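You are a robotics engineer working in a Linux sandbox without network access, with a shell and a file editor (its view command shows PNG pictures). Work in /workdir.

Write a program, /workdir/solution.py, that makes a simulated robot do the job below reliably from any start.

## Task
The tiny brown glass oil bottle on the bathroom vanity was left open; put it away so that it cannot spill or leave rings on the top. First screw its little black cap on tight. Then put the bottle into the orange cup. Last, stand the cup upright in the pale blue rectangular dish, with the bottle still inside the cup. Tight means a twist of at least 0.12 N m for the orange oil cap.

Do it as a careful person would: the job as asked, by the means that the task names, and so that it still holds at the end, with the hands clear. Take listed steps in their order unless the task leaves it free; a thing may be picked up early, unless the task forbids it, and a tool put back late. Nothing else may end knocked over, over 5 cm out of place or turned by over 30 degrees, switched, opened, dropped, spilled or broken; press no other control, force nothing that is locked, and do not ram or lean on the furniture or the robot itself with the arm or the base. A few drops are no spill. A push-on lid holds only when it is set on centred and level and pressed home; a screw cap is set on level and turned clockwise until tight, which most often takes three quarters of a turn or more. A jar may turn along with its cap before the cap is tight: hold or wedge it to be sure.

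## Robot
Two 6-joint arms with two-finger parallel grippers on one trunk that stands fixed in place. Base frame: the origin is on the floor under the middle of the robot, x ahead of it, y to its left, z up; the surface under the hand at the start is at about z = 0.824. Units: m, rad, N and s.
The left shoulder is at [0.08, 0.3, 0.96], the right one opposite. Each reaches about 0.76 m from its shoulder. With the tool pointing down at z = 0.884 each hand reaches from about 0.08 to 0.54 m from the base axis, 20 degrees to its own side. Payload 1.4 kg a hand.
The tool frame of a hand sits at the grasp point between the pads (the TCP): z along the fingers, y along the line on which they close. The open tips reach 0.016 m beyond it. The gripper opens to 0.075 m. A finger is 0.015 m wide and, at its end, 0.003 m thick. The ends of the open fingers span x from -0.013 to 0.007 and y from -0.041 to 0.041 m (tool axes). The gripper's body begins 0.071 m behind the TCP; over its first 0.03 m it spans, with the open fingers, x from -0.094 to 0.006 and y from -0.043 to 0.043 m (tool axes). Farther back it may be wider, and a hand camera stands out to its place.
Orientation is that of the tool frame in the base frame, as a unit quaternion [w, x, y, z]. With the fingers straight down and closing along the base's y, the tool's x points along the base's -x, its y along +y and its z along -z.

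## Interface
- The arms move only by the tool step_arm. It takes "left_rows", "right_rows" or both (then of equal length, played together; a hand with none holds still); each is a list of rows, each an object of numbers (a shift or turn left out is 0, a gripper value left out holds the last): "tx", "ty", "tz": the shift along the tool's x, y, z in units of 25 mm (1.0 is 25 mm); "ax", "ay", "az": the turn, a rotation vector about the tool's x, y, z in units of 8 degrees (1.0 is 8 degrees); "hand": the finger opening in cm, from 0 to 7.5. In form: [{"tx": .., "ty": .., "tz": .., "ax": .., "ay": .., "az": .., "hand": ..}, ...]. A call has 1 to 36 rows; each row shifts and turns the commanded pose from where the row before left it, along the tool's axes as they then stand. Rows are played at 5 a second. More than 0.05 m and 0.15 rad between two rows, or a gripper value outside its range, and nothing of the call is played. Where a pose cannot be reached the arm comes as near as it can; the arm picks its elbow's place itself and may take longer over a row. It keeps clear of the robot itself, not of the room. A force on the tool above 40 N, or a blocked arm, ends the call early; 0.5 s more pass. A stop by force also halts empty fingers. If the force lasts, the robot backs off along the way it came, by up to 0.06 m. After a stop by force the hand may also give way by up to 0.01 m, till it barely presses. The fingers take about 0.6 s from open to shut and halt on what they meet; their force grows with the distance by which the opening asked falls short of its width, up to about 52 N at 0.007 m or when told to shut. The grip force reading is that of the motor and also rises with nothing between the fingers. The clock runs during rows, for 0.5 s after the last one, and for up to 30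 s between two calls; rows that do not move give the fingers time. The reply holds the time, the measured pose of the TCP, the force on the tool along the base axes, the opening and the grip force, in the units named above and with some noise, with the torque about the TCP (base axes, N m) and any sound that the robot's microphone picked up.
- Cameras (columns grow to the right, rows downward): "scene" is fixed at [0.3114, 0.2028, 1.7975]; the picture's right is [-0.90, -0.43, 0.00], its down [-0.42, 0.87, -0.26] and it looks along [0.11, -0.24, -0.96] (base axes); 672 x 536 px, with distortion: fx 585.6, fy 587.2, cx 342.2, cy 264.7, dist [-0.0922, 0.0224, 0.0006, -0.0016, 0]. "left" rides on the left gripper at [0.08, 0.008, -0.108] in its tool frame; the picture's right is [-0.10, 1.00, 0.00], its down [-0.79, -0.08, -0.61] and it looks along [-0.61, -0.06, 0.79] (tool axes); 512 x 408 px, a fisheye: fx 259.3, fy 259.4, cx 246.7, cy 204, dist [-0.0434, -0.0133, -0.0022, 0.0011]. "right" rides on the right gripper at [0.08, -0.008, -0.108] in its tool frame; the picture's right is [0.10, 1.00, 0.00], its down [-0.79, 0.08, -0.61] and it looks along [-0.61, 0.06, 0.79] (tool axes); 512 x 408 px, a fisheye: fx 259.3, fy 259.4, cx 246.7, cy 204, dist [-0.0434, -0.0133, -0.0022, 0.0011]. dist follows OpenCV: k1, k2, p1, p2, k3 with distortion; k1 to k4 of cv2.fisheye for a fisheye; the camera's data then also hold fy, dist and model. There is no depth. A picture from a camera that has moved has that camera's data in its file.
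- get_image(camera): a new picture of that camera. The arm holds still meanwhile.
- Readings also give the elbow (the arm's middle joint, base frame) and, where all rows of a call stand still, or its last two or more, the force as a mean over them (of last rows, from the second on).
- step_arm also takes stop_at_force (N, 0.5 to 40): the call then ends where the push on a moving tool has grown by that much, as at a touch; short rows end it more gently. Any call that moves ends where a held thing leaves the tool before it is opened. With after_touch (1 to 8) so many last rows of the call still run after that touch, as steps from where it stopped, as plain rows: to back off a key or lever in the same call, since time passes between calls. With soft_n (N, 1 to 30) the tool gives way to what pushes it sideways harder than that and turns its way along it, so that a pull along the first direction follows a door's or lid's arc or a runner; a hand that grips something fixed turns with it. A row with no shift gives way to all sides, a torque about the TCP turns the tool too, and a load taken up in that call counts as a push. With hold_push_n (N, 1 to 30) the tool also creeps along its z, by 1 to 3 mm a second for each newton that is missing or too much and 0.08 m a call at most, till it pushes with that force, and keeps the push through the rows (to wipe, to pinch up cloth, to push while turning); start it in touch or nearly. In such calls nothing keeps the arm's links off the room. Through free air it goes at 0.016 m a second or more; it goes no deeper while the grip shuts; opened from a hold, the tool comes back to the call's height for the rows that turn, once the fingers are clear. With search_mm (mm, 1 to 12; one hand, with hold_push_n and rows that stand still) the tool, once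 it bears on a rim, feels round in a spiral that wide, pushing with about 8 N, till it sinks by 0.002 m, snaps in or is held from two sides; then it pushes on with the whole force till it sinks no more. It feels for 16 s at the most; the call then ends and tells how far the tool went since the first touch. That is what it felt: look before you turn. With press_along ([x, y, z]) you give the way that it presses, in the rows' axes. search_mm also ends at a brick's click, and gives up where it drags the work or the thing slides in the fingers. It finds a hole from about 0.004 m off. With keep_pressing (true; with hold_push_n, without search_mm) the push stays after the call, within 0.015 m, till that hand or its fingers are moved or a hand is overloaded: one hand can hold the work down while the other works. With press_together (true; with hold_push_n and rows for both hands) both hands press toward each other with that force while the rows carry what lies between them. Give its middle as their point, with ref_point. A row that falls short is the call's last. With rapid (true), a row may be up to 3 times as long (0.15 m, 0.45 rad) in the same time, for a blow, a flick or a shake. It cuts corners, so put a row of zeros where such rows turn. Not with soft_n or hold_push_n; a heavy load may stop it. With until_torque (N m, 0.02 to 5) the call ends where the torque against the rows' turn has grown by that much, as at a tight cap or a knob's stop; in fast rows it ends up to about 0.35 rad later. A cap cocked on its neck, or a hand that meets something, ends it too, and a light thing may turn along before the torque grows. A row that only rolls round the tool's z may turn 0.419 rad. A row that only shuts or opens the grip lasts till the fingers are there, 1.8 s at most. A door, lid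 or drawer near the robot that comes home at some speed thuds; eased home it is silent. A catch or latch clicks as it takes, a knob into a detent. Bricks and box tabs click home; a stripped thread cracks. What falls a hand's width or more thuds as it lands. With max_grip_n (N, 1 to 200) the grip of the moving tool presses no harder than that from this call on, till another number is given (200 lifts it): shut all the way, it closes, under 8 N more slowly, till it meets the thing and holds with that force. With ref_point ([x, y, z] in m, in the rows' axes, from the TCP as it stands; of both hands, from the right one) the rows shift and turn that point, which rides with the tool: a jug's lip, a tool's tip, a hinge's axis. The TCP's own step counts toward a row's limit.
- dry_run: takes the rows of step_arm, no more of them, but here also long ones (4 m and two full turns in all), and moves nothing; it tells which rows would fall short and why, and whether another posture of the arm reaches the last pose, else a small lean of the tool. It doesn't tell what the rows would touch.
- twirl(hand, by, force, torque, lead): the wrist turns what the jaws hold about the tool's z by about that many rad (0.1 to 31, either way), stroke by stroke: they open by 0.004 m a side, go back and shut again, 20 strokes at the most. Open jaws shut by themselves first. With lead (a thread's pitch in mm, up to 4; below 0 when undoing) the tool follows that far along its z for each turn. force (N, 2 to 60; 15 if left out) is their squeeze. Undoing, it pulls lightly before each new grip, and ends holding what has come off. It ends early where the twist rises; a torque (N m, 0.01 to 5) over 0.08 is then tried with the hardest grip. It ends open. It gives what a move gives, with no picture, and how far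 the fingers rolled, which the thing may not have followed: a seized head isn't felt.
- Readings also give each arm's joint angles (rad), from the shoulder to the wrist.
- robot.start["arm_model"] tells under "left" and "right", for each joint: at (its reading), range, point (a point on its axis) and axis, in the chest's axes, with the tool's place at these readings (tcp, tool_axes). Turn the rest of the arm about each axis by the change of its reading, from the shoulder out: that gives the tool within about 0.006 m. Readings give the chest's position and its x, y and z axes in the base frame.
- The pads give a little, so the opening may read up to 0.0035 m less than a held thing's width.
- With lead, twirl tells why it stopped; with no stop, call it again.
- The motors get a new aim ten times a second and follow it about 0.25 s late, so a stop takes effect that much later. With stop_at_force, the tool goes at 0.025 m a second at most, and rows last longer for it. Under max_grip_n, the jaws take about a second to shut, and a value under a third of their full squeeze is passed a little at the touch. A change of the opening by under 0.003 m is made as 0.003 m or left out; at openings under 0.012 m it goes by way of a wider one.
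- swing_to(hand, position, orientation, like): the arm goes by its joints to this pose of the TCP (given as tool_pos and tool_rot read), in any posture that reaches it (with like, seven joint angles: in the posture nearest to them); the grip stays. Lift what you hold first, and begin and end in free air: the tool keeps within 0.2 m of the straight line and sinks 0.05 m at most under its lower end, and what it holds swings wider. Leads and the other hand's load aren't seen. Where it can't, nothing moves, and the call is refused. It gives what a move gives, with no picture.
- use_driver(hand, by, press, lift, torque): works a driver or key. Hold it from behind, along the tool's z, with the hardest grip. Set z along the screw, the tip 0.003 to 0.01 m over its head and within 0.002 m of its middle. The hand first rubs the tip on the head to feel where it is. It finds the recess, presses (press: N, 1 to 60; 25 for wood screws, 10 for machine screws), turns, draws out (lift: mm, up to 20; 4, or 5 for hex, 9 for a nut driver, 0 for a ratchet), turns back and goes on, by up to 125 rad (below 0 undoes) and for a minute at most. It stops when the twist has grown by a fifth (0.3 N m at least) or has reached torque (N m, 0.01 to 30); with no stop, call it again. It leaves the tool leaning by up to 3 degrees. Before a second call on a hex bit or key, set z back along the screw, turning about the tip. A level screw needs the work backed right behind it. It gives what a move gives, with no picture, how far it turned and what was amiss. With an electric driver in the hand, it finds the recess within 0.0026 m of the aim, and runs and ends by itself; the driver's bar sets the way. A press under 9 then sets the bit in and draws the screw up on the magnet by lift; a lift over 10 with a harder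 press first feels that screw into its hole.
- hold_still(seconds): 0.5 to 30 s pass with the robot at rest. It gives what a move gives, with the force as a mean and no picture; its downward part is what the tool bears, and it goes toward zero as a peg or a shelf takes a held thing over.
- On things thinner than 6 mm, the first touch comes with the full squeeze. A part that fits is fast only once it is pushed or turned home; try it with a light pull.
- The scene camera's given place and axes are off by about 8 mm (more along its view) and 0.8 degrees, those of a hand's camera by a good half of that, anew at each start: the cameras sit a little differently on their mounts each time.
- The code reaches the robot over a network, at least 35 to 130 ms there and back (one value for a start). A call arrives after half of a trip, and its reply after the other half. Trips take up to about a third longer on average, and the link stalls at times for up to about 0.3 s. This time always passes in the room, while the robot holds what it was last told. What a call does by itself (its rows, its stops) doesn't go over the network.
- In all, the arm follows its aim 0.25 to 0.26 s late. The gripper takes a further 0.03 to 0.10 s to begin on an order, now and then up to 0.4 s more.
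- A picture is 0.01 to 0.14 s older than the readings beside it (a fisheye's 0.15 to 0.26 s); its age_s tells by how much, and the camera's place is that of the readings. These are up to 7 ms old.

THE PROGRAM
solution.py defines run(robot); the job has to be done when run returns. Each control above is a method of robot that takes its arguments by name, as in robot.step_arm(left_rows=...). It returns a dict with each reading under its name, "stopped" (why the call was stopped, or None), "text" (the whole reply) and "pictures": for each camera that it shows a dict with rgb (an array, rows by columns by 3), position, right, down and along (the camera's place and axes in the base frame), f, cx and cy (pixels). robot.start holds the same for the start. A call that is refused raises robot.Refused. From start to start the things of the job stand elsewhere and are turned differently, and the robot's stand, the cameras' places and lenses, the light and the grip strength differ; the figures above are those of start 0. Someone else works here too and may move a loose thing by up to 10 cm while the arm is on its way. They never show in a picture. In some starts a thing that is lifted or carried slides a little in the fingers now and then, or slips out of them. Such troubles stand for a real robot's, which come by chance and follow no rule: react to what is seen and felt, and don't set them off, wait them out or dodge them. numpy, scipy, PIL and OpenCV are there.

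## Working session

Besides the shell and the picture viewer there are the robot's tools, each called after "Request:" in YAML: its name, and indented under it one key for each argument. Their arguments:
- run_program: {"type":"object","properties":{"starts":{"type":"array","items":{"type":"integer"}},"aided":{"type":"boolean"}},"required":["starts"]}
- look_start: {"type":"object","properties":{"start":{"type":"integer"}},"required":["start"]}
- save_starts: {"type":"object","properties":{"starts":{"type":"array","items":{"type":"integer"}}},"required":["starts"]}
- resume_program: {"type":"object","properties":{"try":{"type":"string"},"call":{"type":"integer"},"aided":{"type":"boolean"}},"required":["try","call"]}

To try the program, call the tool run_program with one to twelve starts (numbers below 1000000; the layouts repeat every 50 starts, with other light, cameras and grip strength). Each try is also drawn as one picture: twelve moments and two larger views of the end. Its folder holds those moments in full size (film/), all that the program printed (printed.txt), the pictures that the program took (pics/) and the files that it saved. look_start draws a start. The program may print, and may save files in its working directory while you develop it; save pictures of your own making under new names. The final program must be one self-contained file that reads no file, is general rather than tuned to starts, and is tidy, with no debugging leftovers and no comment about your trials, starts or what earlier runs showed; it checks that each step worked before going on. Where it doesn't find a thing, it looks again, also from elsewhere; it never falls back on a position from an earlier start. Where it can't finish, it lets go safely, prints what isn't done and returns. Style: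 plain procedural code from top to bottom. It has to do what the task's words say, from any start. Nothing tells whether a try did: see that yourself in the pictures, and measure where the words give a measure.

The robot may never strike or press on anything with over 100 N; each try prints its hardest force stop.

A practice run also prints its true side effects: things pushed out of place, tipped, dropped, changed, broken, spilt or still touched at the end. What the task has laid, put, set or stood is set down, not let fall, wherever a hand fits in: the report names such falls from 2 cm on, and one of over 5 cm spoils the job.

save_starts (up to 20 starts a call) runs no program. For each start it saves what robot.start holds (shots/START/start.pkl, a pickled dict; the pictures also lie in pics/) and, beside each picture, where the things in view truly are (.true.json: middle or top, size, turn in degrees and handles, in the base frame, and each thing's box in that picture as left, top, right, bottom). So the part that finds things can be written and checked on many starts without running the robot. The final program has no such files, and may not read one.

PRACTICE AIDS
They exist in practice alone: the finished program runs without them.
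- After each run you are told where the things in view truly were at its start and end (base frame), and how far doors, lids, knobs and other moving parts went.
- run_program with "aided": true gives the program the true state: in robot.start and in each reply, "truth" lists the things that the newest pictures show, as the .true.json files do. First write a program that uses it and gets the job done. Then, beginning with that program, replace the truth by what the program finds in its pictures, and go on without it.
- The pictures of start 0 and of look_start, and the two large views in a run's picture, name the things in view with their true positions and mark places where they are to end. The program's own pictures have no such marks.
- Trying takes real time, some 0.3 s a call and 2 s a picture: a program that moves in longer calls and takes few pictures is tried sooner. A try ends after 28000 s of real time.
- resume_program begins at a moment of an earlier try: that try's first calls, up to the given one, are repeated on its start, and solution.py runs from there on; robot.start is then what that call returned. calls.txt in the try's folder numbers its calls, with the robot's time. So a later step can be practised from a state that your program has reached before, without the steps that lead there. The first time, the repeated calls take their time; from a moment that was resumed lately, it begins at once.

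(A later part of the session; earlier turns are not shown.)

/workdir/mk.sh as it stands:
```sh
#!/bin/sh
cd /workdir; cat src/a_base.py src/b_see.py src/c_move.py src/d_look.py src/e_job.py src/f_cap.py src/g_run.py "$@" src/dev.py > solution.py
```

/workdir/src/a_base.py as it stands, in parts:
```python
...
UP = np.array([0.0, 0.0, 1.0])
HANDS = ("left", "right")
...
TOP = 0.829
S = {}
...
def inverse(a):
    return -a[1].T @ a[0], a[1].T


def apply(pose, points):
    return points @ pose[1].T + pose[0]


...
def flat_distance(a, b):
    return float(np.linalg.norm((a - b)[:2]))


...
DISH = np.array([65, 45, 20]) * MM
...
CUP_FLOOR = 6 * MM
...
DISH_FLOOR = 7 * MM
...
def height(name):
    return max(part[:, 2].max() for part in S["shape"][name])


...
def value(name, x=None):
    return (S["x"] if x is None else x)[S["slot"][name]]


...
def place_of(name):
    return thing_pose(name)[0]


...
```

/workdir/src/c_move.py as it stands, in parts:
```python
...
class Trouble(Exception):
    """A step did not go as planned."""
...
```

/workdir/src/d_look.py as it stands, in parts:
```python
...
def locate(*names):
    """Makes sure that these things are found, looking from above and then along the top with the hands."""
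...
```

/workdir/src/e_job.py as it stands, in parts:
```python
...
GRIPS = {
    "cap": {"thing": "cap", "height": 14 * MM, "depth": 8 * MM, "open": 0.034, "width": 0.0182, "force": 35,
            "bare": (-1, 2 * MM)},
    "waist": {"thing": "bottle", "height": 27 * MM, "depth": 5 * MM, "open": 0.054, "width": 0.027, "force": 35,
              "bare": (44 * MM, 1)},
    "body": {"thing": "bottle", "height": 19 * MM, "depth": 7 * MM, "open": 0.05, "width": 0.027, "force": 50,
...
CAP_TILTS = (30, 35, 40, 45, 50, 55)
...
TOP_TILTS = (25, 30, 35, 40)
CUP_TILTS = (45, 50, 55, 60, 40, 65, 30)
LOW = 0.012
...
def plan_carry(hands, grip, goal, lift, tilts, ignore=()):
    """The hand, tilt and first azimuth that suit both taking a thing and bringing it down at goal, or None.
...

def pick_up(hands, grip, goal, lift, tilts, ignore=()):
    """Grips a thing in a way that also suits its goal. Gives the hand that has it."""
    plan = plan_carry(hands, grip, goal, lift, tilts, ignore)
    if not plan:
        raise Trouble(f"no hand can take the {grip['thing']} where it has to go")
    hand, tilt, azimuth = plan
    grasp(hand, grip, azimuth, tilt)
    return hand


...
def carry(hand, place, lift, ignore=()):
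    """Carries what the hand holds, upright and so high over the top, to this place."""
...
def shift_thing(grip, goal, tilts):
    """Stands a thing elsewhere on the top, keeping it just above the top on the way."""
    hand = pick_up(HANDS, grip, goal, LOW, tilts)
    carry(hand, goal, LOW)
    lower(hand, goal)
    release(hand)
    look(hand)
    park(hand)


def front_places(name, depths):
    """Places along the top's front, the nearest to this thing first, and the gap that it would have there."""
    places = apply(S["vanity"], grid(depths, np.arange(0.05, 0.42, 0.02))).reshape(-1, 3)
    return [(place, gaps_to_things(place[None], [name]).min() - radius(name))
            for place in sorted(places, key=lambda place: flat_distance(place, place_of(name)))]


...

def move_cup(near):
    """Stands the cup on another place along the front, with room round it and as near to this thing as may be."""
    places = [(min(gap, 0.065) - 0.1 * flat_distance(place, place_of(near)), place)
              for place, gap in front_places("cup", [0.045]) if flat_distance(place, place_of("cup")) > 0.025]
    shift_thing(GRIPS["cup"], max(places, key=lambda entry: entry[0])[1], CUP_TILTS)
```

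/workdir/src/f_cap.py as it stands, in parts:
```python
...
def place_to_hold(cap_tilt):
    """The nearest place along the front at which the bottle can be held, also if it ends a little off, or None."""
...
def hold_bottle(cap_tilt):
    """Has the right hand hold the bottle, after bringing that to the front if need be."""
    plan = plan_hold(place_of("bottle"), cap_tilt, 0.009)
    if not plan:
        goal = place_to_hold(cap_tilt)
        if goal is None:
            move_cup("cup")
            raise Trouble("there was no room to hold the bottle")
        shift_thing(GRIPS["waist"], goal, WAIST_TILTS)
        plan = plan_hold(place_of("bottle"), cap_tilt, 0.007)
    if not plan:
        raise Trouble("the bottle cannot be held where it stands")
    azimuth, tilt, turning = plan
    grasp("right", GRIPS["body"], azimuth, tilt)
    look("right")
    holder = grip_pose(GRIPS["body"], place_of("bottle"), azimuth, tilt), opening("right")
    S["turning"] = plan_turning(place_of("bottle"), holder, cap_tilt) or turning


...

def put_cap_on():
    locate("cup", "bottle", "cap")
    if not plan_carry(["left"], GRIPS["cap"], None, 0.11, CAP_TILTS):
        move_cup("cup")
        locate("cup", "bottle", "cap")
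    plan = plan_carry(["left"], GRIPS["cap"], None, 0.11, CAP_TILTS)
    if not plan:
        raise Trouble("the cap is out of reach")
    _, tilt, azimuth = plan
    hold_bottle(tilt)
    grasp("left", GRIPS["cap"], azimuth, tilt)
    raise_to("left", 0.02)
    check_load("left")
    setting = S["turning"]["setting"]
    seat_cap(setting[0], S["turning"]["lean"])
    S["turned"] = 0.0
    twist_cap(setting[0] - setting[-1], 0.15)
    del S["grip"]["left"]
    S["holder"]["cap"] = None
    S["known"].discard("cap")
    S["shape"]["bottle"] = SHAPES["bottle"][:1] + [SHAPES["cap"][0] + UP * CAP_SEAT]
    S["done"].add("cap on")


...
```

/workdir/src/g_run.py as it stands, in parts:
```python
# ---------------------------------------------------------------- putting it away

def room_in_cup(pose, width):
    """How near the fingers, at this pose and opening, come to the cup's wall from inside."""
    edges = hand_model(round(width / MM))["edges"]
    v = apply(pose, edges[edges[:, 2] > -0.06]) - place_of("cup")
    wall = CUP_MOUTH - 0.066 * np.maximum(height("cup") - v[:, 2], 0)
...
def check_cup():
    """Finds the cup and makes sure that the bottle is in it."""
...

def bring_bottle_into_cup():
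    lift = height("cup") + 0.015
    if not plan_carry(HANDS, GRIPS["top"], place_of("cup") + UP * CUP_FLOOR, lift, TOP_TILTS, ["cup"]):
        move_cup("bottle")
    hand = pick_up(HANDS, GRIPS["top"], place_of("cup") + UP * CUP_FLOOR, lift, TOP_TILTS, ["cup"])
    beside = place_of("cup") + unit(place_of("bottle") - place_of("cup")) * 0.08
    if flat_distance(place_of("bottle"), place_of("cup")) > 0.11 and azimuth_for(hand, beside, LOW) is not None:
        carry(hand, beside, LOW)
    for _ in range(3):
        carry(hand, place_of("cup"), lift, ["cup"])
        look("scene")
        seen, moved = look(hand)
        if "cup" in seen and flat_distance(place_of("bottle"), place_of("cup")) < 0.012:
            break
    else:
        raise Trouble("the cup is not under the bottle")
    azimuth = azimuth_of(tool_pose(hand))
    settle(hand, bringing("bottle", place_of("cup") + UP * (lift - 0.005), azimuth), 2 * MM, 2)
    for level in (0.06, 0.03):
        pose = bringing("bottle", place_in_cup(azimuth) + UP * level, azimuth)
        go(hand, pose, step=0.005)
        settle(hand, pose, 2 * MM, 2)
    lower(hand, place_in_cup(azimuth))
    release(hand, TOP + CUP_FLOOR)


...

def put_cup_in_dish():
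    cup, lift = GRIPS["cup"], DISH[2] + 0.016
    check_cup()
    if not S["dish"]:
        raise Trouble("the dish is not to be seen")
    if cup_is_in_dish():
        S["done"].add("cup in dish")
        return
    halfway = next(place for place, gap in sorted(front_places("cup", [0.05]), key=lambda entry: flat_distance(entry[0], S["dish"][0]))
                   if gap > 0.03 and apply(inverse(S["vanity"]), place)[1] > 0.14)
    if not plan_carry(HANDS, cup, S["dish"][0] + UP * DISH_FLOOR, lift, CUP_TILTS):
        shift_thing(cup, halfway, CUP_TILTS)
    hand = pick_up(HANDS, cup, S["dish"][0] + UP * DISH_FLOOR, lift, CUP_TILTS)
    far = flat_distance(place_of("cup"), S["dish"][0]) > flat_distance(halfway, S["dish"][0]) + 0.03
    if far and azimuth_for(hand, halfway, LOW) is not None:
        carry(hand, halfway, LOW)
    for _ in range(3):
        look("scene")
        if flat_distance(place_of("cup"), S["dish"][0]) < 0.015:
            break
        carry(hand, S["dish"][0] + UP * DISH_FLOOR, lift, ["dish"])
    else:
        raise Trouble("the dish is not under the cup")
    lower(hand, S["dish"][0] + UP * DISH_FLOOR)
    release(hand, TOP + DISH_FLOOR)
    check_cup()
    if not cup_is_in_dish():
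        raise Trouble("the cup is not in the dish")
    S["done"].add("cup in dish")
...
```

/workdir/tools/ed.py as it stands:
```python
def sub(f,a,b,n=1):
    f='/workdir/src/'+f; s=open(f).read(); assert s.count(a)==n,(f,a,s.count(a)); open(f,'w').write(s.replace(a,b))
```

```bash
cd /workdir && cat src/dev.py tools/mockrand.py tools/mockall.sh; cat tools/mock.py
```

```text
# ======== DEV ONLY
import pickle as _pk, time as _time, traceback as _tb
np.set_printoptions(precision=2,suppress=True,linewidth=220)
DEV={'log':[],'truth':{},'n':0,'save':True}
TN={'orange oil cap':'cap','orange oil bottle':'bottle','orange cup':'cup','soap dish':'dish'}
class _Rec:
    def __init__(s,r): s.r=r; s.start=r.start; s.Refused=r.Refused; DEV['log']=[('start',{},r.start)]; DEV['truth']={}; DEV['n']=0; DEV['stops']=0; s.note(r.start)
    def note(s,r):
        for t in r.get('truth',[]) or []:
            if t['name'] in TN: DEV['truth'][TN[t['name']]]=t
    def __getattr__(s,name):
        def f(**k):
            r=getattr(s.r,name)(**k); s.note(r)
            if 'truth' in r: r=dict(r,truth=[t for t in r['truth'] if t['name'] in TN])
            DEV['log'].append((name,k,r))
            if name!='dry_run':
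                ex=[l for l in r.get('text','').split('\n') if not l.startswith(('time','left_','right_','chest','taken','left joints allow','right joints allow'))]
                if r.get('stopped') or ex: print('   !!',len(DEV['log'])-1,name,ex)
            return r
        return f
def overlay(view,sc=2):
    im=cv2.resize(np.asarray(view['rgb'])[...,::-1].copy(),None,fx=sc,fy=sc,interpolation=cv2.INTER_CUBIC)
    for name in (['fingers'] if view['camera'] in HANDS else [])+sorted(S['known']):
        cam=seen_from(view,name); px=project(view,cam,outline_of(view,name,cam)[0]); vis=sample(clear_pixels(view,name),px)
        for u,v in zip(px,vis):
            x,y=((u+.5)*sc-.5).round().astype(int)
            if 0<=x<im.shape[1] and 0<=y<im.shape[0]: im[y,x]=(0,255,0) if v else (255,0,255)
    return im
_fit=fit_outlines
def fit_outlines(view,names,J):
    o=_fit(view,names,J); view.setdefault('fits',{}).update(o[2]); return o
def terr(name):
    t=DEV['truth'].get(name)
    if not t or name not in S['known']: return ''
    p,R=thing_pose(name); c=p+R[:,2]*{'cap':.008,'bottle':.0295,'cup':.0425}[name]
    return f"{name}{((c-t['centre'])*1e3).round(1)}t{np.degrees(np.arccos(R[2,2])):.0f}/{t['tilt']}"
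_study=study
def study(view):
    t=_time.process_time(); o=_study(view); DEV['n']+=1
    print(f" pic{DEV['n']} {view['camera']}",' '.join(f"{k}:{v[0]:.2f}/{v[1]:.2f}"+('' if o.get(k) else '!') for k,v in view.get('fits',{}).items()),'|',' '.join(terr(n) for n in SHAPES),f'{_time.process_time()-t:.1f}s')
    if DEV['save']: cv2.imwrite(f"o{DEV['n']:03d}.jpg",overlay(view),[cv2.IMWRITE_JPEG_QUALITY,92])
    return o
_search=search
def search(view,name,rests,near=None):
    t=_time.process_time(); o=_search(view,name,rests,near); print('   search',view['camera'],name,len(rests),o[1] and (o[1][0]*1e3,o[1][1][:,2]),round(o[0],2),f'{_time.process_time()-t:.1f}s'); return o
def tr(tag=''):
    T=DEV['truth']; print('  T',tag,S['now']['time'],' '.join(f"{n}{[round(v*1e3) for v in T[n]['centre']]}y{T[n]['yaw']:.0f}t{T[n]['tilt']}" for n in('cap','bottle','cup') if n in T))
def st(h,tag=''):
    n=S['now']; print('  ',tag,h,'p',tool_pose(h)[0]*1e3,'lag',difference(S['aim'][h],read_pose(h))*np.r_[[1e3]*3,[57.3]*3],'F',n[h+'_wrist_force'],'T',n[h+'_ft_torque'],'w',n[h+'_width'],n[h+'_finger_force'])
def _trace(name,after=None):
    f=globals()[name]
    def g(*a,**k):
        show=[(np.round(x,3).tolist() if isinstance(x,(np.ndarray,float)) else [n for n in GRIPS if GRIPS[n] is x][0] if isinstance(x,dict) else x) for x in a]
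        print(f"> {name} {show} call {len(DEV['log'])-1} t={S['now']['time']:.0f}")
        o=f(*a,**k)
        if after: after(o,*a)
        return o
    globals()[name]=g
def rel(tag=''):
    az=azimuth_of(tool_pose('left')); F=turn(UP*az); r=cap_from_neck(az); T=DEV['truth']; b=thing_pose('bottle'); c=thing_pose('cap')
    if 'cap' in T and 'bottle' in T: print('  ',tag,'rel',(r*1e3).round(1),'ctr',((apply(c,UP*.008)-apply(b,UP*.0295))@F*1e3).round(1),'TRUE',((np.array(T['cap']['centre'])-T['bottle']['centre'])@F*1e3).round(),T['cap']['tilt'],T['bottle']['tilt'])
    else: print('  ',tag,'rel',(r*1e3).round(1))
_ease=ease
def ease(hand,shift,twist=0*UP):
    _ease(hand,shift,twist)
    if S['holder']['cap']=='left' and S['holder']['bottle'] and np.linalg.norm(cap_from_neck(0))<.03: rel('ease %.1f'%(shift[2]*1e3))
def _tw(o,*a):
    n=S['now']; T=DEV['truth']; print('     twist',o,'turned %.0f'%(S['turned']/DEG),*[f"{k} y{T[k]['yaw']} t{T[k]['tilt']} {T[k]['centre']}" for k in('cap','bottle') if k in T],[r[2]['left_ft_torque'][2] for r in DEV['log'][-2:-1]],[r[2]['right_ft_torque'][2] for r in DEV['log'][-2:-1]])
for _n in('survey','put_cap_on','tighten_cap','put_bottle_in_cup','put_cup_in_dish','let_go','shift_thing','move_cup','set_down','stand_bottle_up','see_swing','seat_cap','carry','locate'): _trace(_n)
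_trace('grasp',lambda o,h,*a:(st(h),tr())); _trace('lower',lambda o,h,*a:(st(h),tr())); _trace('release',lambda o,*a:tr()); _trace('twist_cap',_tw)
_trace('hold_bottle',lambda o,*a:print('   turning',{k:np.round(np.array(v)/DEG).tolist() for k,v in S['turning'].items()}))
STEPS={k:globals()[f.__name__] for k,f in STEPS.items()}
_run=run
_print=print
def print(*a,**k):
    if DEV.get('file'):
        _print(*a,**k,file=DEV['file'],flush=True)
        if not str(a[0]).startswith(('trouble','done','not done','RESULT','restored')): return
    _print(*a,**k)
def run(robot):
    if DEV['save']: DEV['file']=open('dev.txt','w')
    try: _run(_Rec(robot))
    finally: _pk.dump(DEV['log'],open('log.pkl','wb'))
"""python tools/mock.py A B : runs the whole job on layouts A..B with perfect motion and sight; tests planning and code paths."""
exec(open('/workdir/tools/plan0.py').read())
import traceback
M={}
class Mock(Fake):
    class Refused(Exception): pass
    def step_arm(s,**k):
        hand='left' if 'left_rows' in k else 'right'; r=dict(S['now'],stopped=None,text=''); p=M['cmd'][hand]; M['calls']+=1; M['t']+=.5+.2*len(k[hand+'_rows'])
        for w in k[hand+'_rows']:
            t=np.array([w.get(a,0) for a in('tx','ty','tz')])*.025; a=np.array([w.get(a,0) for a in('ax','ay','az')])*8*DEG
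            assert np.linalg.norm(t)<=.05 and np.linalg.norm(a)<=.15
            p=p[0]+p[1]@t,p[1]@turn(a)
            if 'hand' in w:
                wd=w['hand']/100
                if wd==0: wd=M['want']
                r[hand+'_width']=wd
        M['cmd'][hand]=p
        if 'until_torque' in k and S['turned']>350*DEG: r['stopped']='torque'; p=M['cmd'][hand]=read_pose(hand)
        g=S['grip'].get(hand)
        if g:
            foot=compose(tool_pose(hand,None,p),local_pose(g['thing']))[0]; floor=TOP+(.006 if g in(GRIPS['top'],GRIPS['cup']) else 0)
            if g is GRIPS['cap'] and flat_distance(foot,place_of('bottle'))<.03:
                M['n']=M.get('n',0)+(foot[2]<TOP+.06); floor=TOP+(.06 if M['n']<4 else .0545)
            p=shifted(p,UP*max(0,floor-foot[2]))
        q=solve_joints(hand,p,read_joints(hand))
        if q is None: q=solve_joints(hand,p)
        if q is None: print('   UNREACHABLE',hand); r['text']='out of reach'; M['cmd'][hand]=read_pose(hand); return r
        x,y,z,w=Rotation.from_matrix(p[1]).as_quat(); r[hand+'_tool_pos']=list(p[0]); r[hand+'_tool_rot']=[w,x,y,z]; r[hand+'_joint angles']=list(np.insert(q,2,0))
        return r
def look(camera): M['pics']+=1; return set(S['known']),set()
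def bottle_shows_in_cup(v): return 'bottle in cup' in S['done']
_grasp=grasp
def grasp(hand,grip,az,tilt):
    M['want']=grip['width']; M['log'].append(f"{hand[0]}:{[n for n in GRIPS if GRIPS[n] is grip][0]}/{tilt/DEG:.0f}"); _grasp(hand,grip,az,tilt); M['want']=.0182
_passable=passable
def passable(hand,path,care):
    o=_passable(hand,path,care)
    if o and hand in S['grip']: M['log'].append(f"[{max(p[0][2] for p in path)*1e3-path[-1][0][2]*1e3:.0f}{'v' if any(flat_distance(p[0],parked(hand)[0])<.001 for p in path) else ''}]")
    if o and care<1: M['log'].append(f"({hand[0]} care {care})")
    return o
def survey():
    for h in HANDS: go(h,parked(h))
    S['done'].add('things found')
STEPS['things found']=survey
_begin=begin

MODE=sys.argv[3] if len(sys.argv)>3 else ''
L=np.load('/workdir/tools/layouts.npy')*MM
def rand_layout(rng,k):
    for _ in range(999):
        for n,c in(('bottle',0),('cup',2)): stand_at(n,apply(S['vanity'],np.r_[L[rng.integers(30),c:c+2]+rng.normal(0,1,2)*[.002,.012],0]),.001)
        S['dish']=apply(S['vanity'],np.r_[L[rng.integers(30),4:6]+rng.normal(0,.004,2),0]),turn(UP*rng.uniform(0,np.pi))
        if flat_distance(place_of('bottle'),place_of('cup'))>.072 and gaps_to_things(place_of('bottle')[None],['bottle'])[3]>.035 and flat_distance(place_of('cap'),place_of('cup'))>.07: return
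def look(camera):
    M['pics']+=1; g=S['grip'].get(camera); moved=set()
    if g and g is not GRIPS['cap'] and g is not GRIPS['body']:
        n=g['thing']; new=rng.normal(0,1.2)*DEG; foot,S['axes'][n]=turned_about(local_pose(n),UP*g['depth'],[0,new-M.get('tip',0),0]); S['x'][S['slot'][n]]=np.r_[foot,0,0,0]; M['tip']=new
    elif not S['grip']: M['tip']=0
    if 'move' in MODE and M['calls']>=M['at'] and not M.get('moved'):
        n=M['what']
        if n=='dish' or n in S['loose'] and n in S['known']:
            old=S['dish'][0] if n=='dish' else place_of(n)
            for _ in range(99):
                p=old+heading(rng.uniform(0,7))*rng.uniform(.03,.1); x,y=vf(p); r=.06 if n=='dish' else radius(n)
                if r*700<x<(200 if y<110 else 95-r*700) and r*700<y<600 and gaps_to_things(p[None],[n]).min()>r+.015:
                    if n=='dish': S['dish']=p,S['dish'][1]
                    else: stand_at(n,p,.001)
                    moved.add(n); M['moved']=1; M['log'].append(f'<{n} moved {vf(old)}->{vf(p)}>'); break
    return set(S['known']),moved
_step=Mock.step_arm
def step(s,**k):
    if 'stop' in MODE and M['calls']>=M['at'] and not M.get('moved') and 'hand' not in [*k.values()][0][0] and 'until_torque' not in k and [*k.values()][0][0]:
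        M['moved']=1; h=[*k][0]; k[h]=k[h][:len(k[h])//4*2]; r=_step(s,**k); r['stopped']='force'; M['cmd'][h[:-5]]=(np.array(r[h[:-5]+'_tool_pos']),M['cmd'][h[:-5]][1])
        M['log'].append('<stop in '+' '.join(f.name for f in traceback.extract_stack()[2:-3])+'>'); return r
    return _step(s,**k)
Mock.step_arm=step
_p=print
def print(*a,**k): M['said'].append(' '.join(map(str,a)))
from collections import Counter
for k in range(int(sys.argv[1]),int(sys.argv[2])):
    rng=np.random.default_rng(k); begin=_begin; r=setup(int(rng.integers(30))); r.__class__=Mock; begin=lambda r:None; t=time.time()
    for h in HANDS: S['x'][S['slot']['sag',h]]=0
    rand_layout(rng,k); desc=f"v{(S['vanity'][0][:2]*1e3).round()} b{vf(place_of('bottle'))} c{vf(place_of('cup'))} d{vf(S['dish'][0])}"
    M.clear(); M.update(cmd={h:read_pose(h) for h in HANDS},calls=0,t=0,pics=0,log=[],said=[],at=rng.integers(3,110),what=rng.choice(['cap','bottle','cup','dish']))
    if 'move' in MODE and M['what'] in('cap','bottle'): M['at']=rng.integers(3,30)
    try: run(r)
    except Exception: M['said'].append('CRASH '+traceback.format_exc()[-300:])
    ok=M['said'][-1].startswith('done'); lg=[x for x in M['log'] if x[0]!='['][:9]
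    _p(k,'OK' if ok else 'FAIL',len(M['said'])-1,desc,' '.join(lg),dict(Counter(M['said'][:-1] if ok else M['said'])),f'{time.time()-t:.0f}s',flush=True)
#!/bin/sh
# terse whole-job mock on layouts 0..29
cd /workdir; (timeout 550 python3 tools/mock.py 0 15 > /tmp/m1.txt 2>&1 &  timeout 550 python3 tools/mock.py 15 30 > /tmp/m2.txt 2>&1; wait)
cat /tmp/m1.txt /tmp/m2.txt > /tmp/mock.txt; grep -v '^[0-9]' /tmp/mock.txt | sort | uniq -c | cut -c1-150 | head -12
grep -o '[lr]:[a-z]*/[0-9]*\|([lr] care [0-9.]*)' /tmp/mock.txt | sort | uniq -c | awk '{printf "%s x%s; ", $2 $3 $4, $1}'; echo
"""python tools/mock.py A B : runs the whole job on layouts A..B with perfect motion and sight; tests planning and code paths."""
exec(open('/workdir/tools/plan0.py').read())
import traceback
M={}
class Mock(Fake):
    class Refused(Exception): pass
    def step_arm(s,**k):
        hand='left' if 'left_rows' in k else 'right'; r=dict(S['now'],stopped=None,text=''); p=M['cmd'][hand]; M['calls']+=1; M['t']+=.5+.2*len(k[hand+'_rows'])
        for w in k[hand+'_rows']:
            t=np.array([w.get(a,0) for a in('tx','ty','tz')])*.025; a=np.array([w.get(a,0) for a in('ax','ay','az')])*8*DEG
            assert np.linalg.norm(t)<=.05 and np.linalg.norm(a)<=.15
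            p=p[0]+p[1]@t,p[1]@turn(a)
            if 'hand' in w:
                wd=w['hand']/100
                if wd==0: wd=M['want']
                r[hand+'_width']=wd
        M['cmd'][hand]=p
        if 'until_torque' in k and S['turned']>350*DEG: r['stopped']='torque'; p=M['cmd'][hand]=read_pose(hand)
        g=S['grip'].get(hand)
        if g:
            foot=compose(tool_pose(hand,None,p),local_pose(g['thing']))[0]; floor=TOP+(.006 if g in(GRIPS['top'],GRIPS['cup']) else 0)
            if g is GRIPS['cap'] and flat_distance(foot,place_of('bottle'))<.03:
                M['n']=M.get('n',0)+(foot[2]<TOP+.06); floor=TOP+(.06 if M['n']<4 else .0545)
            p=shifted(p,UP*max(0,floor-foot[2]))
        q=solve_joints(hand,p,read_joints(hand))
        if q is None: q=solve_joints(hand,p)
        if q is None: print('   UNREACHABLE',hand); r['text']='out of reach'; M['cmd'][hand]=read_pose(hand); return r
        x,y,z,w=Rotation.from_matrix(p[1]).as_quat(); r[hand+'_tool_pos']=list(p[0]); r[hand+'_tool_rot']=[w,x,y,z]; r[hand+'_joint angles']=list(np.insert(q,2,0))
        return r
def look(camera): M['pics']+=1; return set(S['known']),set()
def bottle_shows_in_cup(v): return 'bottle in cup' in S['done']
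_grasp=grasp
def grasp(hand,grip,az,tilt):
    M['want']=grip['width']; M['log'].append(f"{hand[0]}:{[n for n in GRIPS if GRIPS[n] is grip][0]}/{tilt/DEG:.0f}"); _grasp(hand,grip,az,tilt); M['want']=.0182
_passable=passable
def passable(hand,path,care):
    o=_passable(hand,path,care)
    if o and hand in S['grip']: M['log'].append(f"[{max(p[0][2] for p in path)*1e3-path[-1][0][2]*1e3:.0f}{'v' if any(flat_distance(p[0],parked(hand)[0])<.001 for p in path) else ''}]")
    if o and care<1: M['log'].append(f"({hand[0]} care {care})")
    return o
def survey():
    for h in HANDS: go(h,parked(h))
    S['done'].add('things found')
STEPS['things found']=survey
_begin=begin
for k in range(int(sys.argv[1]),int(sys.argv[2])):
    begin=_begin; r=setup(k); r.__class__=Mock; begin=lambda r:None; t=time.time()
    for h in HANDS: S['x'][S['slot']['sag',h]]=0
    M.clear(); M.update(cmd={h:read_pose(h) for h in HANDS},calls=0,t=0,pics=0,log=[])
    try: run(r)
    except Exception: traceback.print_exc()
    print(k,M['calls'],'calls',M['pics'],'pics %.0fs'%M['t'],' '.join(M['log']),f'{time.time()-t:.0f}s',flush=True)
```

```bash
cd /workdir && cp -r src src_bak6 && cat > /tmp/p.py <<'EOF'
import sys; sys.path.insert(0,'tools')
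from ed import sub
sub('src/e_job.py','''def move_cup(near):
    """Stands the cup on another place along the front, with room round it and as near to this thing as may be."""
    places = [(min(gap, 0.065) - 0.1 * flat_distance(place, place_of(near)), place)
              for place, gap in front_places("cup", [0.045]) if flat_distance(place, place_of("cup")) > 0.025]
    shift_thing(GRIPS["cup"], max(places, key=lambda entry: entry[0])[1], CUP_TILTS)
''','''def move_cup(plan):
    """Stands the cup on a place along the front, with room round it, that lets this plan be made."""
    here = place_of("cup")
    places = sorted(front_places("cup", [0.045]), key=lambda entry: 0.1 * flat_distance(entry[0], here) - min(entry[1], 0.065))
    for place, gap in places:
        if gap > 0.012 and flat_distance(place, here) > 0.015:
            value("cup")[:2] = place[:2]
            helps = plan() is not None
            value("cup")[:2] = here[:2]
            if helps and plan_carry(HANDS, GRIPS["cup"], place, LOW, CUP_TILTS):
                return shift_thing(GRIPS["cup"], place, CUP_TILTS)
    raise Trouble("there is no better place for the cup")
''')
sub('src/f_cap.py','''            move_cup("cup")
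            raise Trouble("there was no room''','''            move_cup(lambda: place_to_hold(cap_tilt))
            raise Trouble("there was no room''')
sub('src/f_cap.py','''def put_cap_on():
    locate("cup", "bottle", "cap")
    if not plan_carry(["left"], GRIPS["cap"], None, 0.11, CAP_TILTS):
        move_cup("cup")
        locate("cup", "bottle", "cap")
    plan = plan_carry(["left"], GRIPS["cap"], None, 0.11, CAP_TILTS)
''','''def plan_cap():
    return plan_carry(["left"], GRIPS["cap"], None, 0.11, CAP_TILTS)


def put_cap_on():
    locate("cup", "bottle", "cap")
    if not plan_cap():
        move_cup(plan_cap)
        locate("cup", "bottle", "cap")
    plan = plan_cap()
''')
sub('src/g_run.py','''def bring_bottle_into_cup():
    lift = height("cup") + 0.015
    if not plan_carry(HANDS, GRIPS["top"], place_of("cup") + UP * CUP_FLOOR, lift, TOP_TILTS, ["cup"]):
        move_cup("bottle")
    hand = pick_up(HANDS, GRIPS["top"], place_of("cup") + UP * CUP_FLOOR, lift, TOP_TILTS, ["cup"])
''','''def plan_into_cup():
    return plan_carry(HANDS, GRIPS["top"], place_of("cup") + UP * CUP_FLOOR, OVER_CUP, TOP_TILTS, ["cup"])


def bring_bottle_into_cup():
    if not plan_into_cup():
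        move_cup(plan_into_cup)
    hand = pick_up(GRIPS["top"], plan_into_cup())
''')
sub('src/g_run.py','''        carry(hand, place_of("cup"), lift, ["cup"])''','''        carry(hand, place_of("cup"), OVER_CUP, ["cup"])''')
sub('src/g_run.py','''place_of("cup") + UP * (lift - 0.005), azimuth)''','''place_of("cup") + UP * (OVER_CUP - 0.005), azimuth)''')
sub('src/g_run.py','''# ---------------------------------------------------------------- putting it away
''','''# ---------------------------------------------------------------- putting it away

OVER_CUP = 0.1
OVER_DISH = 0.036

''')
sub('src/e_job.py','''def pick_up(hands, grip, goal, lift, tilts, ignore=()):
    """Grips a thing in a way that also suits its goal. Gives the hand that has it."""
    plan = plan_carry(hands, grip, goal, lift, tilts, ignore)
    if not plan:''','''def pick_up(grip, plan):
    """Grips a thing by this plan. Gives the hand that has it."""
    if not plan:''')
sub('src/e_job.py','''    hand = pick_up(HANDS, grip, goal, LOW, tilts)
''','''    hand = pick_up(grip, plan_carry(HANDS, grip, goal, LOW, tilts))
''')
sub('src/g_run.py','''def put_cup_in_dish():
    cup, lift = GRIPS["cup"], DISH[2] + 0.016
    check_cup()''','''def plan_into_dish():
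    return plan_carry(HANDS, GRIPS["cup"], S["dish"][0] + UP * DISH_FLOOR, OVER_DISH, CUP_TILTS)


def put_cup_in_dish():
    check_cup()''')
sub('src/g_run.py','''    halfway = next(place for place, gap in sorted(front_places("cup", [0.05]), key=lambda entry: flat_distance(entry[0], S["dish"][0]))
                   if gap > 0.03 and apply(inverse(S["vanity"]), place)[1] > 0.14)
    if not plan_carry(HANDS, cup, S["dish"][0] + UP * DISH_FLOOR, lift, CUP_TILTS):
        shift_thing(cup, halfway, CUP_TILTS)
    hand = pick_up(HANDS, cup, S["dish"][0] + UP * DISH_FLOOR, lift, CUP_TILTS)
''','''    if not plan_into_dish():
        move_cup(plan_into_dish)
    hand = pick_up(GRIPS["cup"], plan_into_dish())
    halfway = min((place for place, gap in front_places("cup", [0.05])
                   if gap > 0.03 and apply(inverse(S["vanity"]), place)[1] > 0.14),
                  key=lambda place: flat_distance(place, S["dish"][0]))
''')
sub('src/g_run.py','''UP * DISH_FLOOR, lift, ["dish"])''','''UP * DISH_FLOOR, OVER_DISH, ["dish"])''')
sub('src/dev.py','''if isinstance(x,dict) else x)''','''if isinstance(x,dict) else 'fn' if callable(x) else x)''')
for f in ('tools/mock.py','tools/mockrand.py'):
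    sub(f,'''floor=TOP+(.006 if g in(GRIPS['top'],GRIPS['cup']) else 0)''','''floor=TOP+(.006 if g is GRIPS['top'] and flat_distance(foot,place_of('cup'))<.03 or g is GRIPS['cup'] and flat_distance(foot,S['dish'][0])<.03 else 0)''')
EOF
python3 /tmp/p.py; cat tools/plan0.py | head -30; ./mk.sh; python3 tools/mockrand.py 18 19 | cut -c1-400
```

```text
import pickle,sys,json,time
exec(''.join(open('/workdir/src/'+f).read() for f in ('a_base.py','b_see.py','c_move.py','d_look.py','e_job.py','f_cap.py','g_run.py')))
np.set_printoptions(precision=1,suppress=True,linewidth=220)
TN={'orange oil cap':'cap','orange oil bottle':'bottle','orange cup':'cup','soap dish':'dish'}
class Fake:
    def __init__(s,k):
        s.start=pickle.load(open(f'/workdir/shots/{k}/start.pkl','rb')); s.truth={}
        for c in('scene','left','right'):
            for t in json.load(open(f'/workdir/shots/{k}/pics/000_{c}.true.json'))['things']:
                if t['name'] in TN: s.truth[TN[t['name']]]=t
    def get_image(s,camera): return s.start
def setup(k):
    r=Fake(k); begin(r); S['loose']={'cup','bottle','cap'}
    v=take_view('scene'); find_vanity(v)
    for n in('cup','bottle','cap'):
        if n in r.truth: stand_at(n,r.truth[n]['centre'],.001)
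    d=r.truth['dish']; S['dish']=(np.array([*d['centre'][:2],TOP]),turn(UP*d['yaw']*DEG))
    return r
def park_fake():
    for h in HANDS:
        p=parked(h); S['read'][h]=p; S['stance'][h]=posture(h,solve_joints(h,p),np.zeros(6))
def vf(p): return (apply(inverse(S['vanity']),p)[:2]*1e3).round()
18 FAIL 11 v[367. -65.] b[ 15. 227.] c[ 36. 358.] d[109.  64.] l:cup/45 r:body/88 l:cap/55 (l care 0.7) l:cup/45 l:cup/45 l:cup/45 l:cup/45 l:cup/45 {'trouble: the cup does not come down': 5, 'trouble while letting go: the cup does not come down': 1, 'trouble: no hand can take the bottle where it has to go': 5, 'not done: bottle in cup, cup in dish': 1} 29sTraceback (most recent call last):
  File "/tmp/p.py", line 3, in <module>
    sub('src/e_job.py','''def move_cup(near):
    ~~~^^^^^^^^^^^^^^^^^^^^^^^^^^^^^^^^^^^^^^
        """Stands the cup on another place along the front, with room round it and as near to this thing as may be."""
        ^^^^^^^^^^^^^^^^^^^^^^^^^^^^^^^^^^^^^^^^^^^^^^^^^^^^^^^^^^^^^^^^^^^^^^^^^^^^^^^^^^^^^^^^^^^^^^^^^^^^^^^^^^^^^^
    ...<14 lines>...
        raise Trouble("there is no better place for the cup")
        ^^^^^^^^^^^^^^^^^^^^^^^^^^^^^^^^^^^^^^^^^^^^^^^^^^^^^
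    ''')
    ^^^^
  File "/workdir/tools/ed.py", line 2, in sub
    f='/workdir/src/'+f; s=open(f).read(); assert s.count(a)==n,(f,a,s.count(a)); open(f,'w').write(s.replace(a,b))
                           ~~~~^^^
FileNotFoundError: [Errno 2] No such file or directory: '/workdir/src/src/e_job.py'
```

```bash
cd /workdir && sed -i "s#sub('src/#sub('#; s#('tools/mock.py','tools/mockrand.py')#('../tools/mock.py','../tools/mockrand.py')#" /tmp/p.py && python3 /tmp/p.py && ./mk.sh; python3 tools/mockrand.py 18 19 | cut -c1-400; tools/mockall.sh
```

```text
18 OK 0 v[367. -65.] b[ 15. 227.] c[ 36. 358.] d[109.  64.] l:cup/45 r:body/88 l:cap/55 (l care 0.7) l:cup/45 l:top/40 l:cup/45 {} 15s
     30 done: the capped bottle stands in the cup, and the cup in the dish
(lcare0.7) x4; (lcare0.8) x4; l:cap/30 x1; l:cap/40 x18; l:cap/45 x2; l:cap/50 x1; l:cap/55 x8; l:cup/45 x14; l:cup/50 x2; l:cup/55 x1; l:top/25 x2; l:top/30 x13; l:top/35 x11; l:top/40 x4; l:waist/40 x2; r:body/88 x30; r:cup/45 x13; r:cup/50 x4; r:waist/40 x12; 
```

```bash
cd /workdir; (timeout 560 python3 tools/mockrand.py 200 250 move > /tmp/r1.txt 2>&1 & timeout 560 python3 tools/mockrand.py 300 350 stop > /tmp/r2.txt 2>&1; wait); for f in /tmp/r1.txt /tmp/r2.txt; do grep -c ' OK ' $f; grep -v ' OK [01] ' $f | cut -c1-520; done
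```

```text
46
209 OK 2 v[ 294. -162.] b[ 30. 127.] c[ 24. 246.] d[194.  27.] l:cup/45 r:waist/40 <bottle moved [ 19. 170.]->[ 22. 202.]> r:waist/40 r:body/88 l:cap/40 (l care 0.8) r:top/40 r:cup/45 {'trouble: there was no room to hold the bottle': 1, 'trouble: the bottle cannot be held where it stands': 1} 166s
50
```

```bash
cd /workdir && tail -2 /tmp/r1.txt | cut -c1-300; ./mk.sh && cp solution.py best_v5.py && python3 -c "import ast;ast.parse(open('solution.py').read())"
```

```text
244 OK 0 v[ 290. -142.] b[ 62. 106.] c[ 43. 289.] d[199.  57.] r:waist/40 r:body/88 l:cap/40 <cup moved [ 43. 289.]->[ 47. 321.]> l:top/35 r:cup/45 {} 28s
245 OK 1 v[ 290. -142.] b[  9. 142.] c[ 55. 347.] d[172.  41.] r:body/88 l:cap/50 <cap moved [ 64. 444.]->[ 44. 513.]> r:body/88 l:cap/45 l:top/40 r:cup/45 {'trouble: something has been moved': 1} 4s
```

Request:
run_program:
  starts: [74,76,77,54,51,52,55,56,58,62,63,64]
  aided: true

```text
start 74: the program ran to its end; ended at 445 s after 223 calls; force stops 0; side effects: none; picture: runs/025_start74/film.png
truly, at the start (base frame, m): orange oil bottle middle [0.407, -0.021, 0.858], turned 14.0 degrees; orange cup middle [0.564, 0.157, 0.872], turned -19.0 degrees; soap dish middle [0.459, -0.152, 0.839], turned 57.0 degrees; curling iron middle [0.508, -0.355, 0.843], turned -45.0 degrees; hair dryer cord middle [0.432, -0.401, 0.927]; coil hair tie middle [0.401, -0.394, 0.974], turned 35.0 degrees; curling iron clamp middle [0.542, -0.389, 0.861], turned to -0.0 degrees (shut 0.0, open 20.0); curling iron cord middle [0.525, -0.306, 0.719]; water spray trigger middle [0.607, -0.275, 0.96], turned to -0.0 degrees (shut 0.0, open 22.0); fuchsia lipstick middle [0.378, -0.449, 0.995], turned -45.0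 degrees; glass ring dish middle [0.453, -0.445, 0.985], turned -45.0 degrees; water spray bottle middle [0.636, -0.291, 0.917], turned -120.0 degrees; fuchsia lipstick cap middle [0.378, -0.449, 1.02], turned -45.0 degrees; orange oil cap middle [0.643, 0.205, 0.837], turned -45.0 degrees; coil hair tie middle [0.393, -0.495, 0.974], turned -5.0 degrees; toilet flush lever middle [0.439, -0.482, 0.728], turned to -0.0 degrees (shut 0.0, open 32.0)
truly, at the end (base frame, m): orange oil bottle middle [0.461, -0.157, 0.867], turned 9.0 degrees; orange cup middle [0.457, -0.153, 0.877], turned -51.0 degrees; soap dish middle [0.459, -0.152, 0.839], turned 57.0 degrees; coil hair tie middle [0.401, -0.394, 0.974], turned 35.0 degrees; fuchsia lipstick middle [0.378, -0.449, 0.995], turned -45.0 degrees; fuchsia lipstick cap middle [0.378, -0.449, 1.02], turned -45.0 degrees; hair dryer cord middle [0.432, -0.401, 0.927]; coil hair tie middle [0.393, -0.495, 0.974], turned -5.0 degrees; curling iron switch middle [0.465, -0.312, 0.866], slid to 0.0 (shut 0.0, open 0.012); glass ring dish middle [0.453, -0.445, 0.985], turned -45.0 degrees; orange oil cap middle [0.461, -0.157, 0.896], turned -90.0 degrees; curling iron middle [0.508, -0.355, 0.843], turned -45.0 degrees; black claw clip middle [0.444, -0.535, 0.989], turned -30.0 degrees; hair dryer switch middle [0.2, -0.615, 1.021], slid to 0.0 (shut 0.0, open 0.018); black claw clip jaw middle [0.433, -0.554, 0.985], turned to -0.0 degrees (shut 0.0, open 45.0); coil hair tie middle [0.503, -0.503, 0.974], turned -45.0 degrees
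truly, parts that move: curling iron clamp turns from 0 (shut) to 20 (open) degrees: -0 at the start, -0 to -0 on the way, -0 at the end; water spray trigger turns from 0 (shut) to 22 (open) degrees: -0 at the start, -0 to -0 on the way, -0 at the end; toilet flush lever turns from 0 (shut) to 32 (open) degrees: -0 at the start, -0 to -0 on the way, -0 at the end; curling iron switch slides from 0 (shut) to 12 (open) mm: 0 at the start, 0 to 0 on the way, 0 at the end; beard wash pump slides from 0 (shut) to 14 (open) mm: -0 at the start, -0 to -0 on the way, -0 at the end; sink stopper slides from 0 (shut) to 6 (open) mm: 0 at the start, 0 to 0 on the way, 0 at the end; cold sink handle turns from 0 (shut) to 70 (open) degrees: 0 at the start, 0 to 0 on the way, 0 at the end; face mist spray button slides from 0 (shut) to 5 (open) mm: -0 at the start, -0 to -0 on the way, -0 at the end
done: the capped bottle stands in the cup, and the cup in the dish

start 76: the program ran to its end; ended at 464 s after 250 calls; force stops 0; side effects: none; picture: runs/025_start76/film.png
truly, at the start (base frame, m): orange oil bottle middle [0.533, 0.048, 0.858], turned -37.0 degrees; orange cup middle [0.578, 0.11, 0.872], turned 48.0 degrees; soap dish middle [0.52, -0.129, 0.839], turned 142.0 degrees; coil hair tie middle [0.472, -0.394, 0.974], turned 35.0 degrees; hair dryer cord middle [0.503, -0.401, 0.927]; curling iron switch middle [0.535, -0.312, 0.866], slid to 0.0 (shut 0.0, open 0.012); fuchsia lipstick middle [0.449, -0.449, 0.995], turned -45.0 degrees; fuchsia lipstick cap middle [0.449, -0.449, 1.02], turned -45.0 degrees; coil hair tie middle [0.464, -0.495, 0.974], turned -5.0 degrees; glass ring dish middle [0.523, -0.445, 0.985], turned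 -45.0 degrees; curling iron middle [0.579, -0.355, 0.843], turned -45.0 degrees; toilet flush lever middle [0.51, -0.482, 0.728], turned to -0.0 degrees (shut 0.0, open 32.0); curling iron clamp middle [0.612, -0.389, 0.861], turned to -0.0 degrees (shut 0.0, open 20.0); black claw clip middle [0.515, -0.535, 0.989], turned -30.0 degrees; orange oil cap middle [0.714, 0.205, 0.837], turned -45.0 degrees; curling iron cord middle [0.595, -0.306, 0.719]
truly, at the end (base frame, m): orange oil bottle middle [0.527, -0.135, 0.867], turned -41.0 degrees; orange cup middle [0.521, -0.129, 0.877], turned 30.0 degrees; soap dish middle [0.52, -0.129, 0.839], turned 142.0 degrees; coil hair tie middle [0.472, -0.394, 0.974], turned 35.0 degrees; fuchsia lipstick middle [0.449, -0.449, 0.995], turned -45.0 degrees; fuchsia lipstick cap middle [0.449, -0.449, 1.02], turned -45.0 degrees; hair dryer cord middle [0.503, -0.401, 0.927]; coil hair tie middle [0.464, -0.495, 0.974], turned -5.0 degrees; curling iron switch middle [0.535, -0.312, 0.866], slid to 0.0 (shut 0.0, open 0.012); glass ring dish middle [0.523, -0.445, 0.985], turned -45.0 degrees; orange oil cap middle [0.527, -0.135, 0.896], turned -122.0 degrees; black claw clip middle [0.515, -0.535, 0.989], turned -30.0 degrees; curling iron middle [0.579, -0.355, 0.843], turned -45.0 degrees; black claw clip jaw middle [0.503, -0.554, 0.985], turned to -0.0 degrees (shut 0.0, open 45.0); coil hair tie middle [0.574, -0.503, 0.974], turned -45.0 degrees; perfume bottle middle [0.513, -0.421, 1.247], turned -135.0 degrees
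truly, parts that move: curling iron switch slides from 0 (shut) to 12 (open) mm: 0 at the start, 0 to 0 on the way, 0 at the end; toilet flush lever turns from 0 (shut) to 32 (open) degrees: -0 at the start, -0 to -0 on the way, -0 at the end; curling iron clamp turns from 0 (shut) to 20 (open) degrees: -0 at the start, -0 to -0 on the way, -0 at the end; black claw clip jaw turns from 0 (shut) to 45 (open) degrees: -0 at the start, -0 to -0 on the way, -0 at the end; hair dryer switch slides from 0 (shut) to 18 (open) mm: 0 at the start, 0 to 0 on the way, 0 at the end; water spray trigger turns from 0 (shut) to 22 (open) degrees: -0 at the start, -0 to -0 on the way, -0 at the end; sink stopper slides from 0 (shut) to 6 (open) mm: 0 at the start, 0 to 0 on the way, 0 at the end; beard wash pump slides from 0 (shut) to 14 (open) mm: -0 at the start, -0 to -0 on the way, -0 at the end
done: the capped bottle stands in the cup, and the cup in the dish

start 77: the program ran to its end; ended at 414 s after 222 calls; force stops 0; side effects: none; picture: runs/025_start77/film.png
truly, at the start (base frame, m): orange oil bottle middle [0.433, 0.054, 0.858], turned 17.0 degrees; orange cup middle [0.557, 0.154, 0.872], turned 33.0 degrees; soap dish middle [0.482, -0.183, 0.839], turned 153.0 degrees; curling iron middle [0.508, -0.355, 0.843], turned -45.0 degrees; hair dryer cord middle [0.432, -0.401, 0.927]; coil hair tie middle [0.401, -0.394, 0.974], turned 35.0 degrees; curling iron clamp middle [0.542, -0.389, 0.861], turned to -0.0 degrees (shut 0.0, open 20.0); curling iron cord middle [0.525, -0.306, 0.719]; water spray trigger middle [0.607, -0.275, 0.96], turned to -0.0 degrees (shut 0.0, open 22.0); fuchsia lipstick middle [0.378, -0.449, 0.995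], turned -45.0 degrees; glass ring dish middle [0.453, -0.445, 0.985], turned -45.0 degrees; water spray bottle middle [0.636, -0.291, 0.917], turned -120.0 degrees; fuchsia lipstick cap middle [0.378, -0.449, 1.02], turned -45.0 degrees; orange oil cap middle [0.643, 0.205, 0.837], turned -45.0 degrees; coil hair tie middle [0.393, -0.495, 0.974], turned -5.0 degrees; toilet flush lever middle [0.439, -0.482, 0.728], turned to -0.0 degrees (shut 0.0, open 32.0)
truly, at the end (base frame, m): orange oil bottle middle [0.49, -0.183, 0.867], turned -2.0 degrees; orange cup middle [0.49, -0.182, 0.877], turned 1.0 degrees; soap dish middle [0.482, -0.183, 0.839], turned 153.0 degrees; coil hair tie middle [0.401, -0.394, 0.974], turned 35.0 degrees; fuchsia lipstick middle [0.378, -0.449, 0.995], turned -45.0 degrees; fuchsia lipstick cap middle [0.378, -0.449, 1.02], turned -45.0 degrees; hair dryer cord middle [0.432, -0.401, 0.927]; coil hair tie middle [0.393, -0.495, 0.974], turned -5.0 degrees; curling iron switch middle [0.465, -0.312, 0.866], slid to 0.0 (shut 0.0, open 0.012); glass ring dish middle [0.453, -0.445, 0.985], turned -45.0 degrees; orange oil cap middle [0.49, -0.183, 0.896], turned -72.0 degrees; curling iron middle [0.508, -0.355, 0.843], turned -45.0 degrees; black claw clip middle [0.444, -0.535, 0.989], turned -30.0 degrees; black claw clip jaw middle [0.433, -0.554, 0.985], turned to -0.0 degrees (shut 0.0, open 45.0); hair dryer switch middle [0.2, -0.615, 1.021], slid to 0.0 (shut 0.0, open 0.018); coil hair tie middle [0.503, -0.503, 0.974], turned -45.0 degrees
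truly, parts that move: curling iron clamp turns from 0 (shut) to 20 (open) degrees: -0 at the start, -0 to -0 on the way, -0 at the end; water spray trigger turns from 0 (shut) to 22 (open) degrees: -0 at the start, -0 to -0 on the way, -0 at the end; toilet flush lever turns from 0 (shut) to 32 (open) degrees: -0 at the start, -0 to -0 on the way, -0 at the end; black claw clip jaw turns from 0 (shut) to 45 (open) degrees: -0 at the start, -0 to -0 on the way, -0 at the end; curling iron switch slides from 0 (shut) to 12 (open) mm: 0 at the start, 0 to 0 on the way, 0 at the end; sink stopper slides from 0 (shut) to 6 (open) mm: 0 at the start, 0 to 0 on the way, 0 at the end; cold sink handle turns from 0 (shut) to 70 (open) degrees: 0 at the start, 0 to 0 on the way, 0 at the end; beard wash pump slides from 0 (shut) to 14 (open) mm: -0 at the start, -0 to -0 on the way, -0 at the end
trouble: something has been moved
done: the capped bottle stands in the cup, and the cup in the dish

start 54: the program ran to its end; ended at 606 s after 298 calls; force stops 0; side effects: none; picture: runs/025_start54/film.png
truly, at the start (base frame, m): orange oil bottle middle [0.554, 0.054, 0.858], turned 148.0 degrees; orange cup middle [0.618, 0.151, 0.872], turned 47.0 degrees; soap dish middle [0.462, -0.082, 0.839], turned -78.0 degrees; coil hair tie middle [0.472, -0.394, 0.974], turned 35.0 degrees; hair dryer cord middle [0.503, -0.401, 0.927]; curling iron switch middle [0.535, -0.312, 0.866], slid to 0.0 (shut 0.0, open 0.012); fuchsia lipstick middle [0.449, -0.449, 0.995], turned -45.0 degrees; fuchsia lipstick cap middle [0.449, -0.449, 1.02], turned -45.0 degrees; coil hair tie middle [0.464, -0.495, 0.974], turned -5.0 degrees; glass ring dish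 middle [0.523, -0.445, 0.985], turned -45.0 degrees; curling iron middle [0.579, -0.355, 0.843], turned -45.0 degrees; toilet flush lever middle [0.51, -0.482, 0.728], turned to -0.0 degrees (shut 0.0, open 32.0); curling iron clamp middle [0.612, -0.389, 0.861], turned to -0.0 degrees (shut 0.0, open 20.0); black claw clip middle [0.515, -0.535, 0.989], turned -30.0 degrees; curling iron cord middle [0.595, -0.306, 0.719]; orange oil cap middle [0.714, 0.205, 0.837], turned -45.0 degrees
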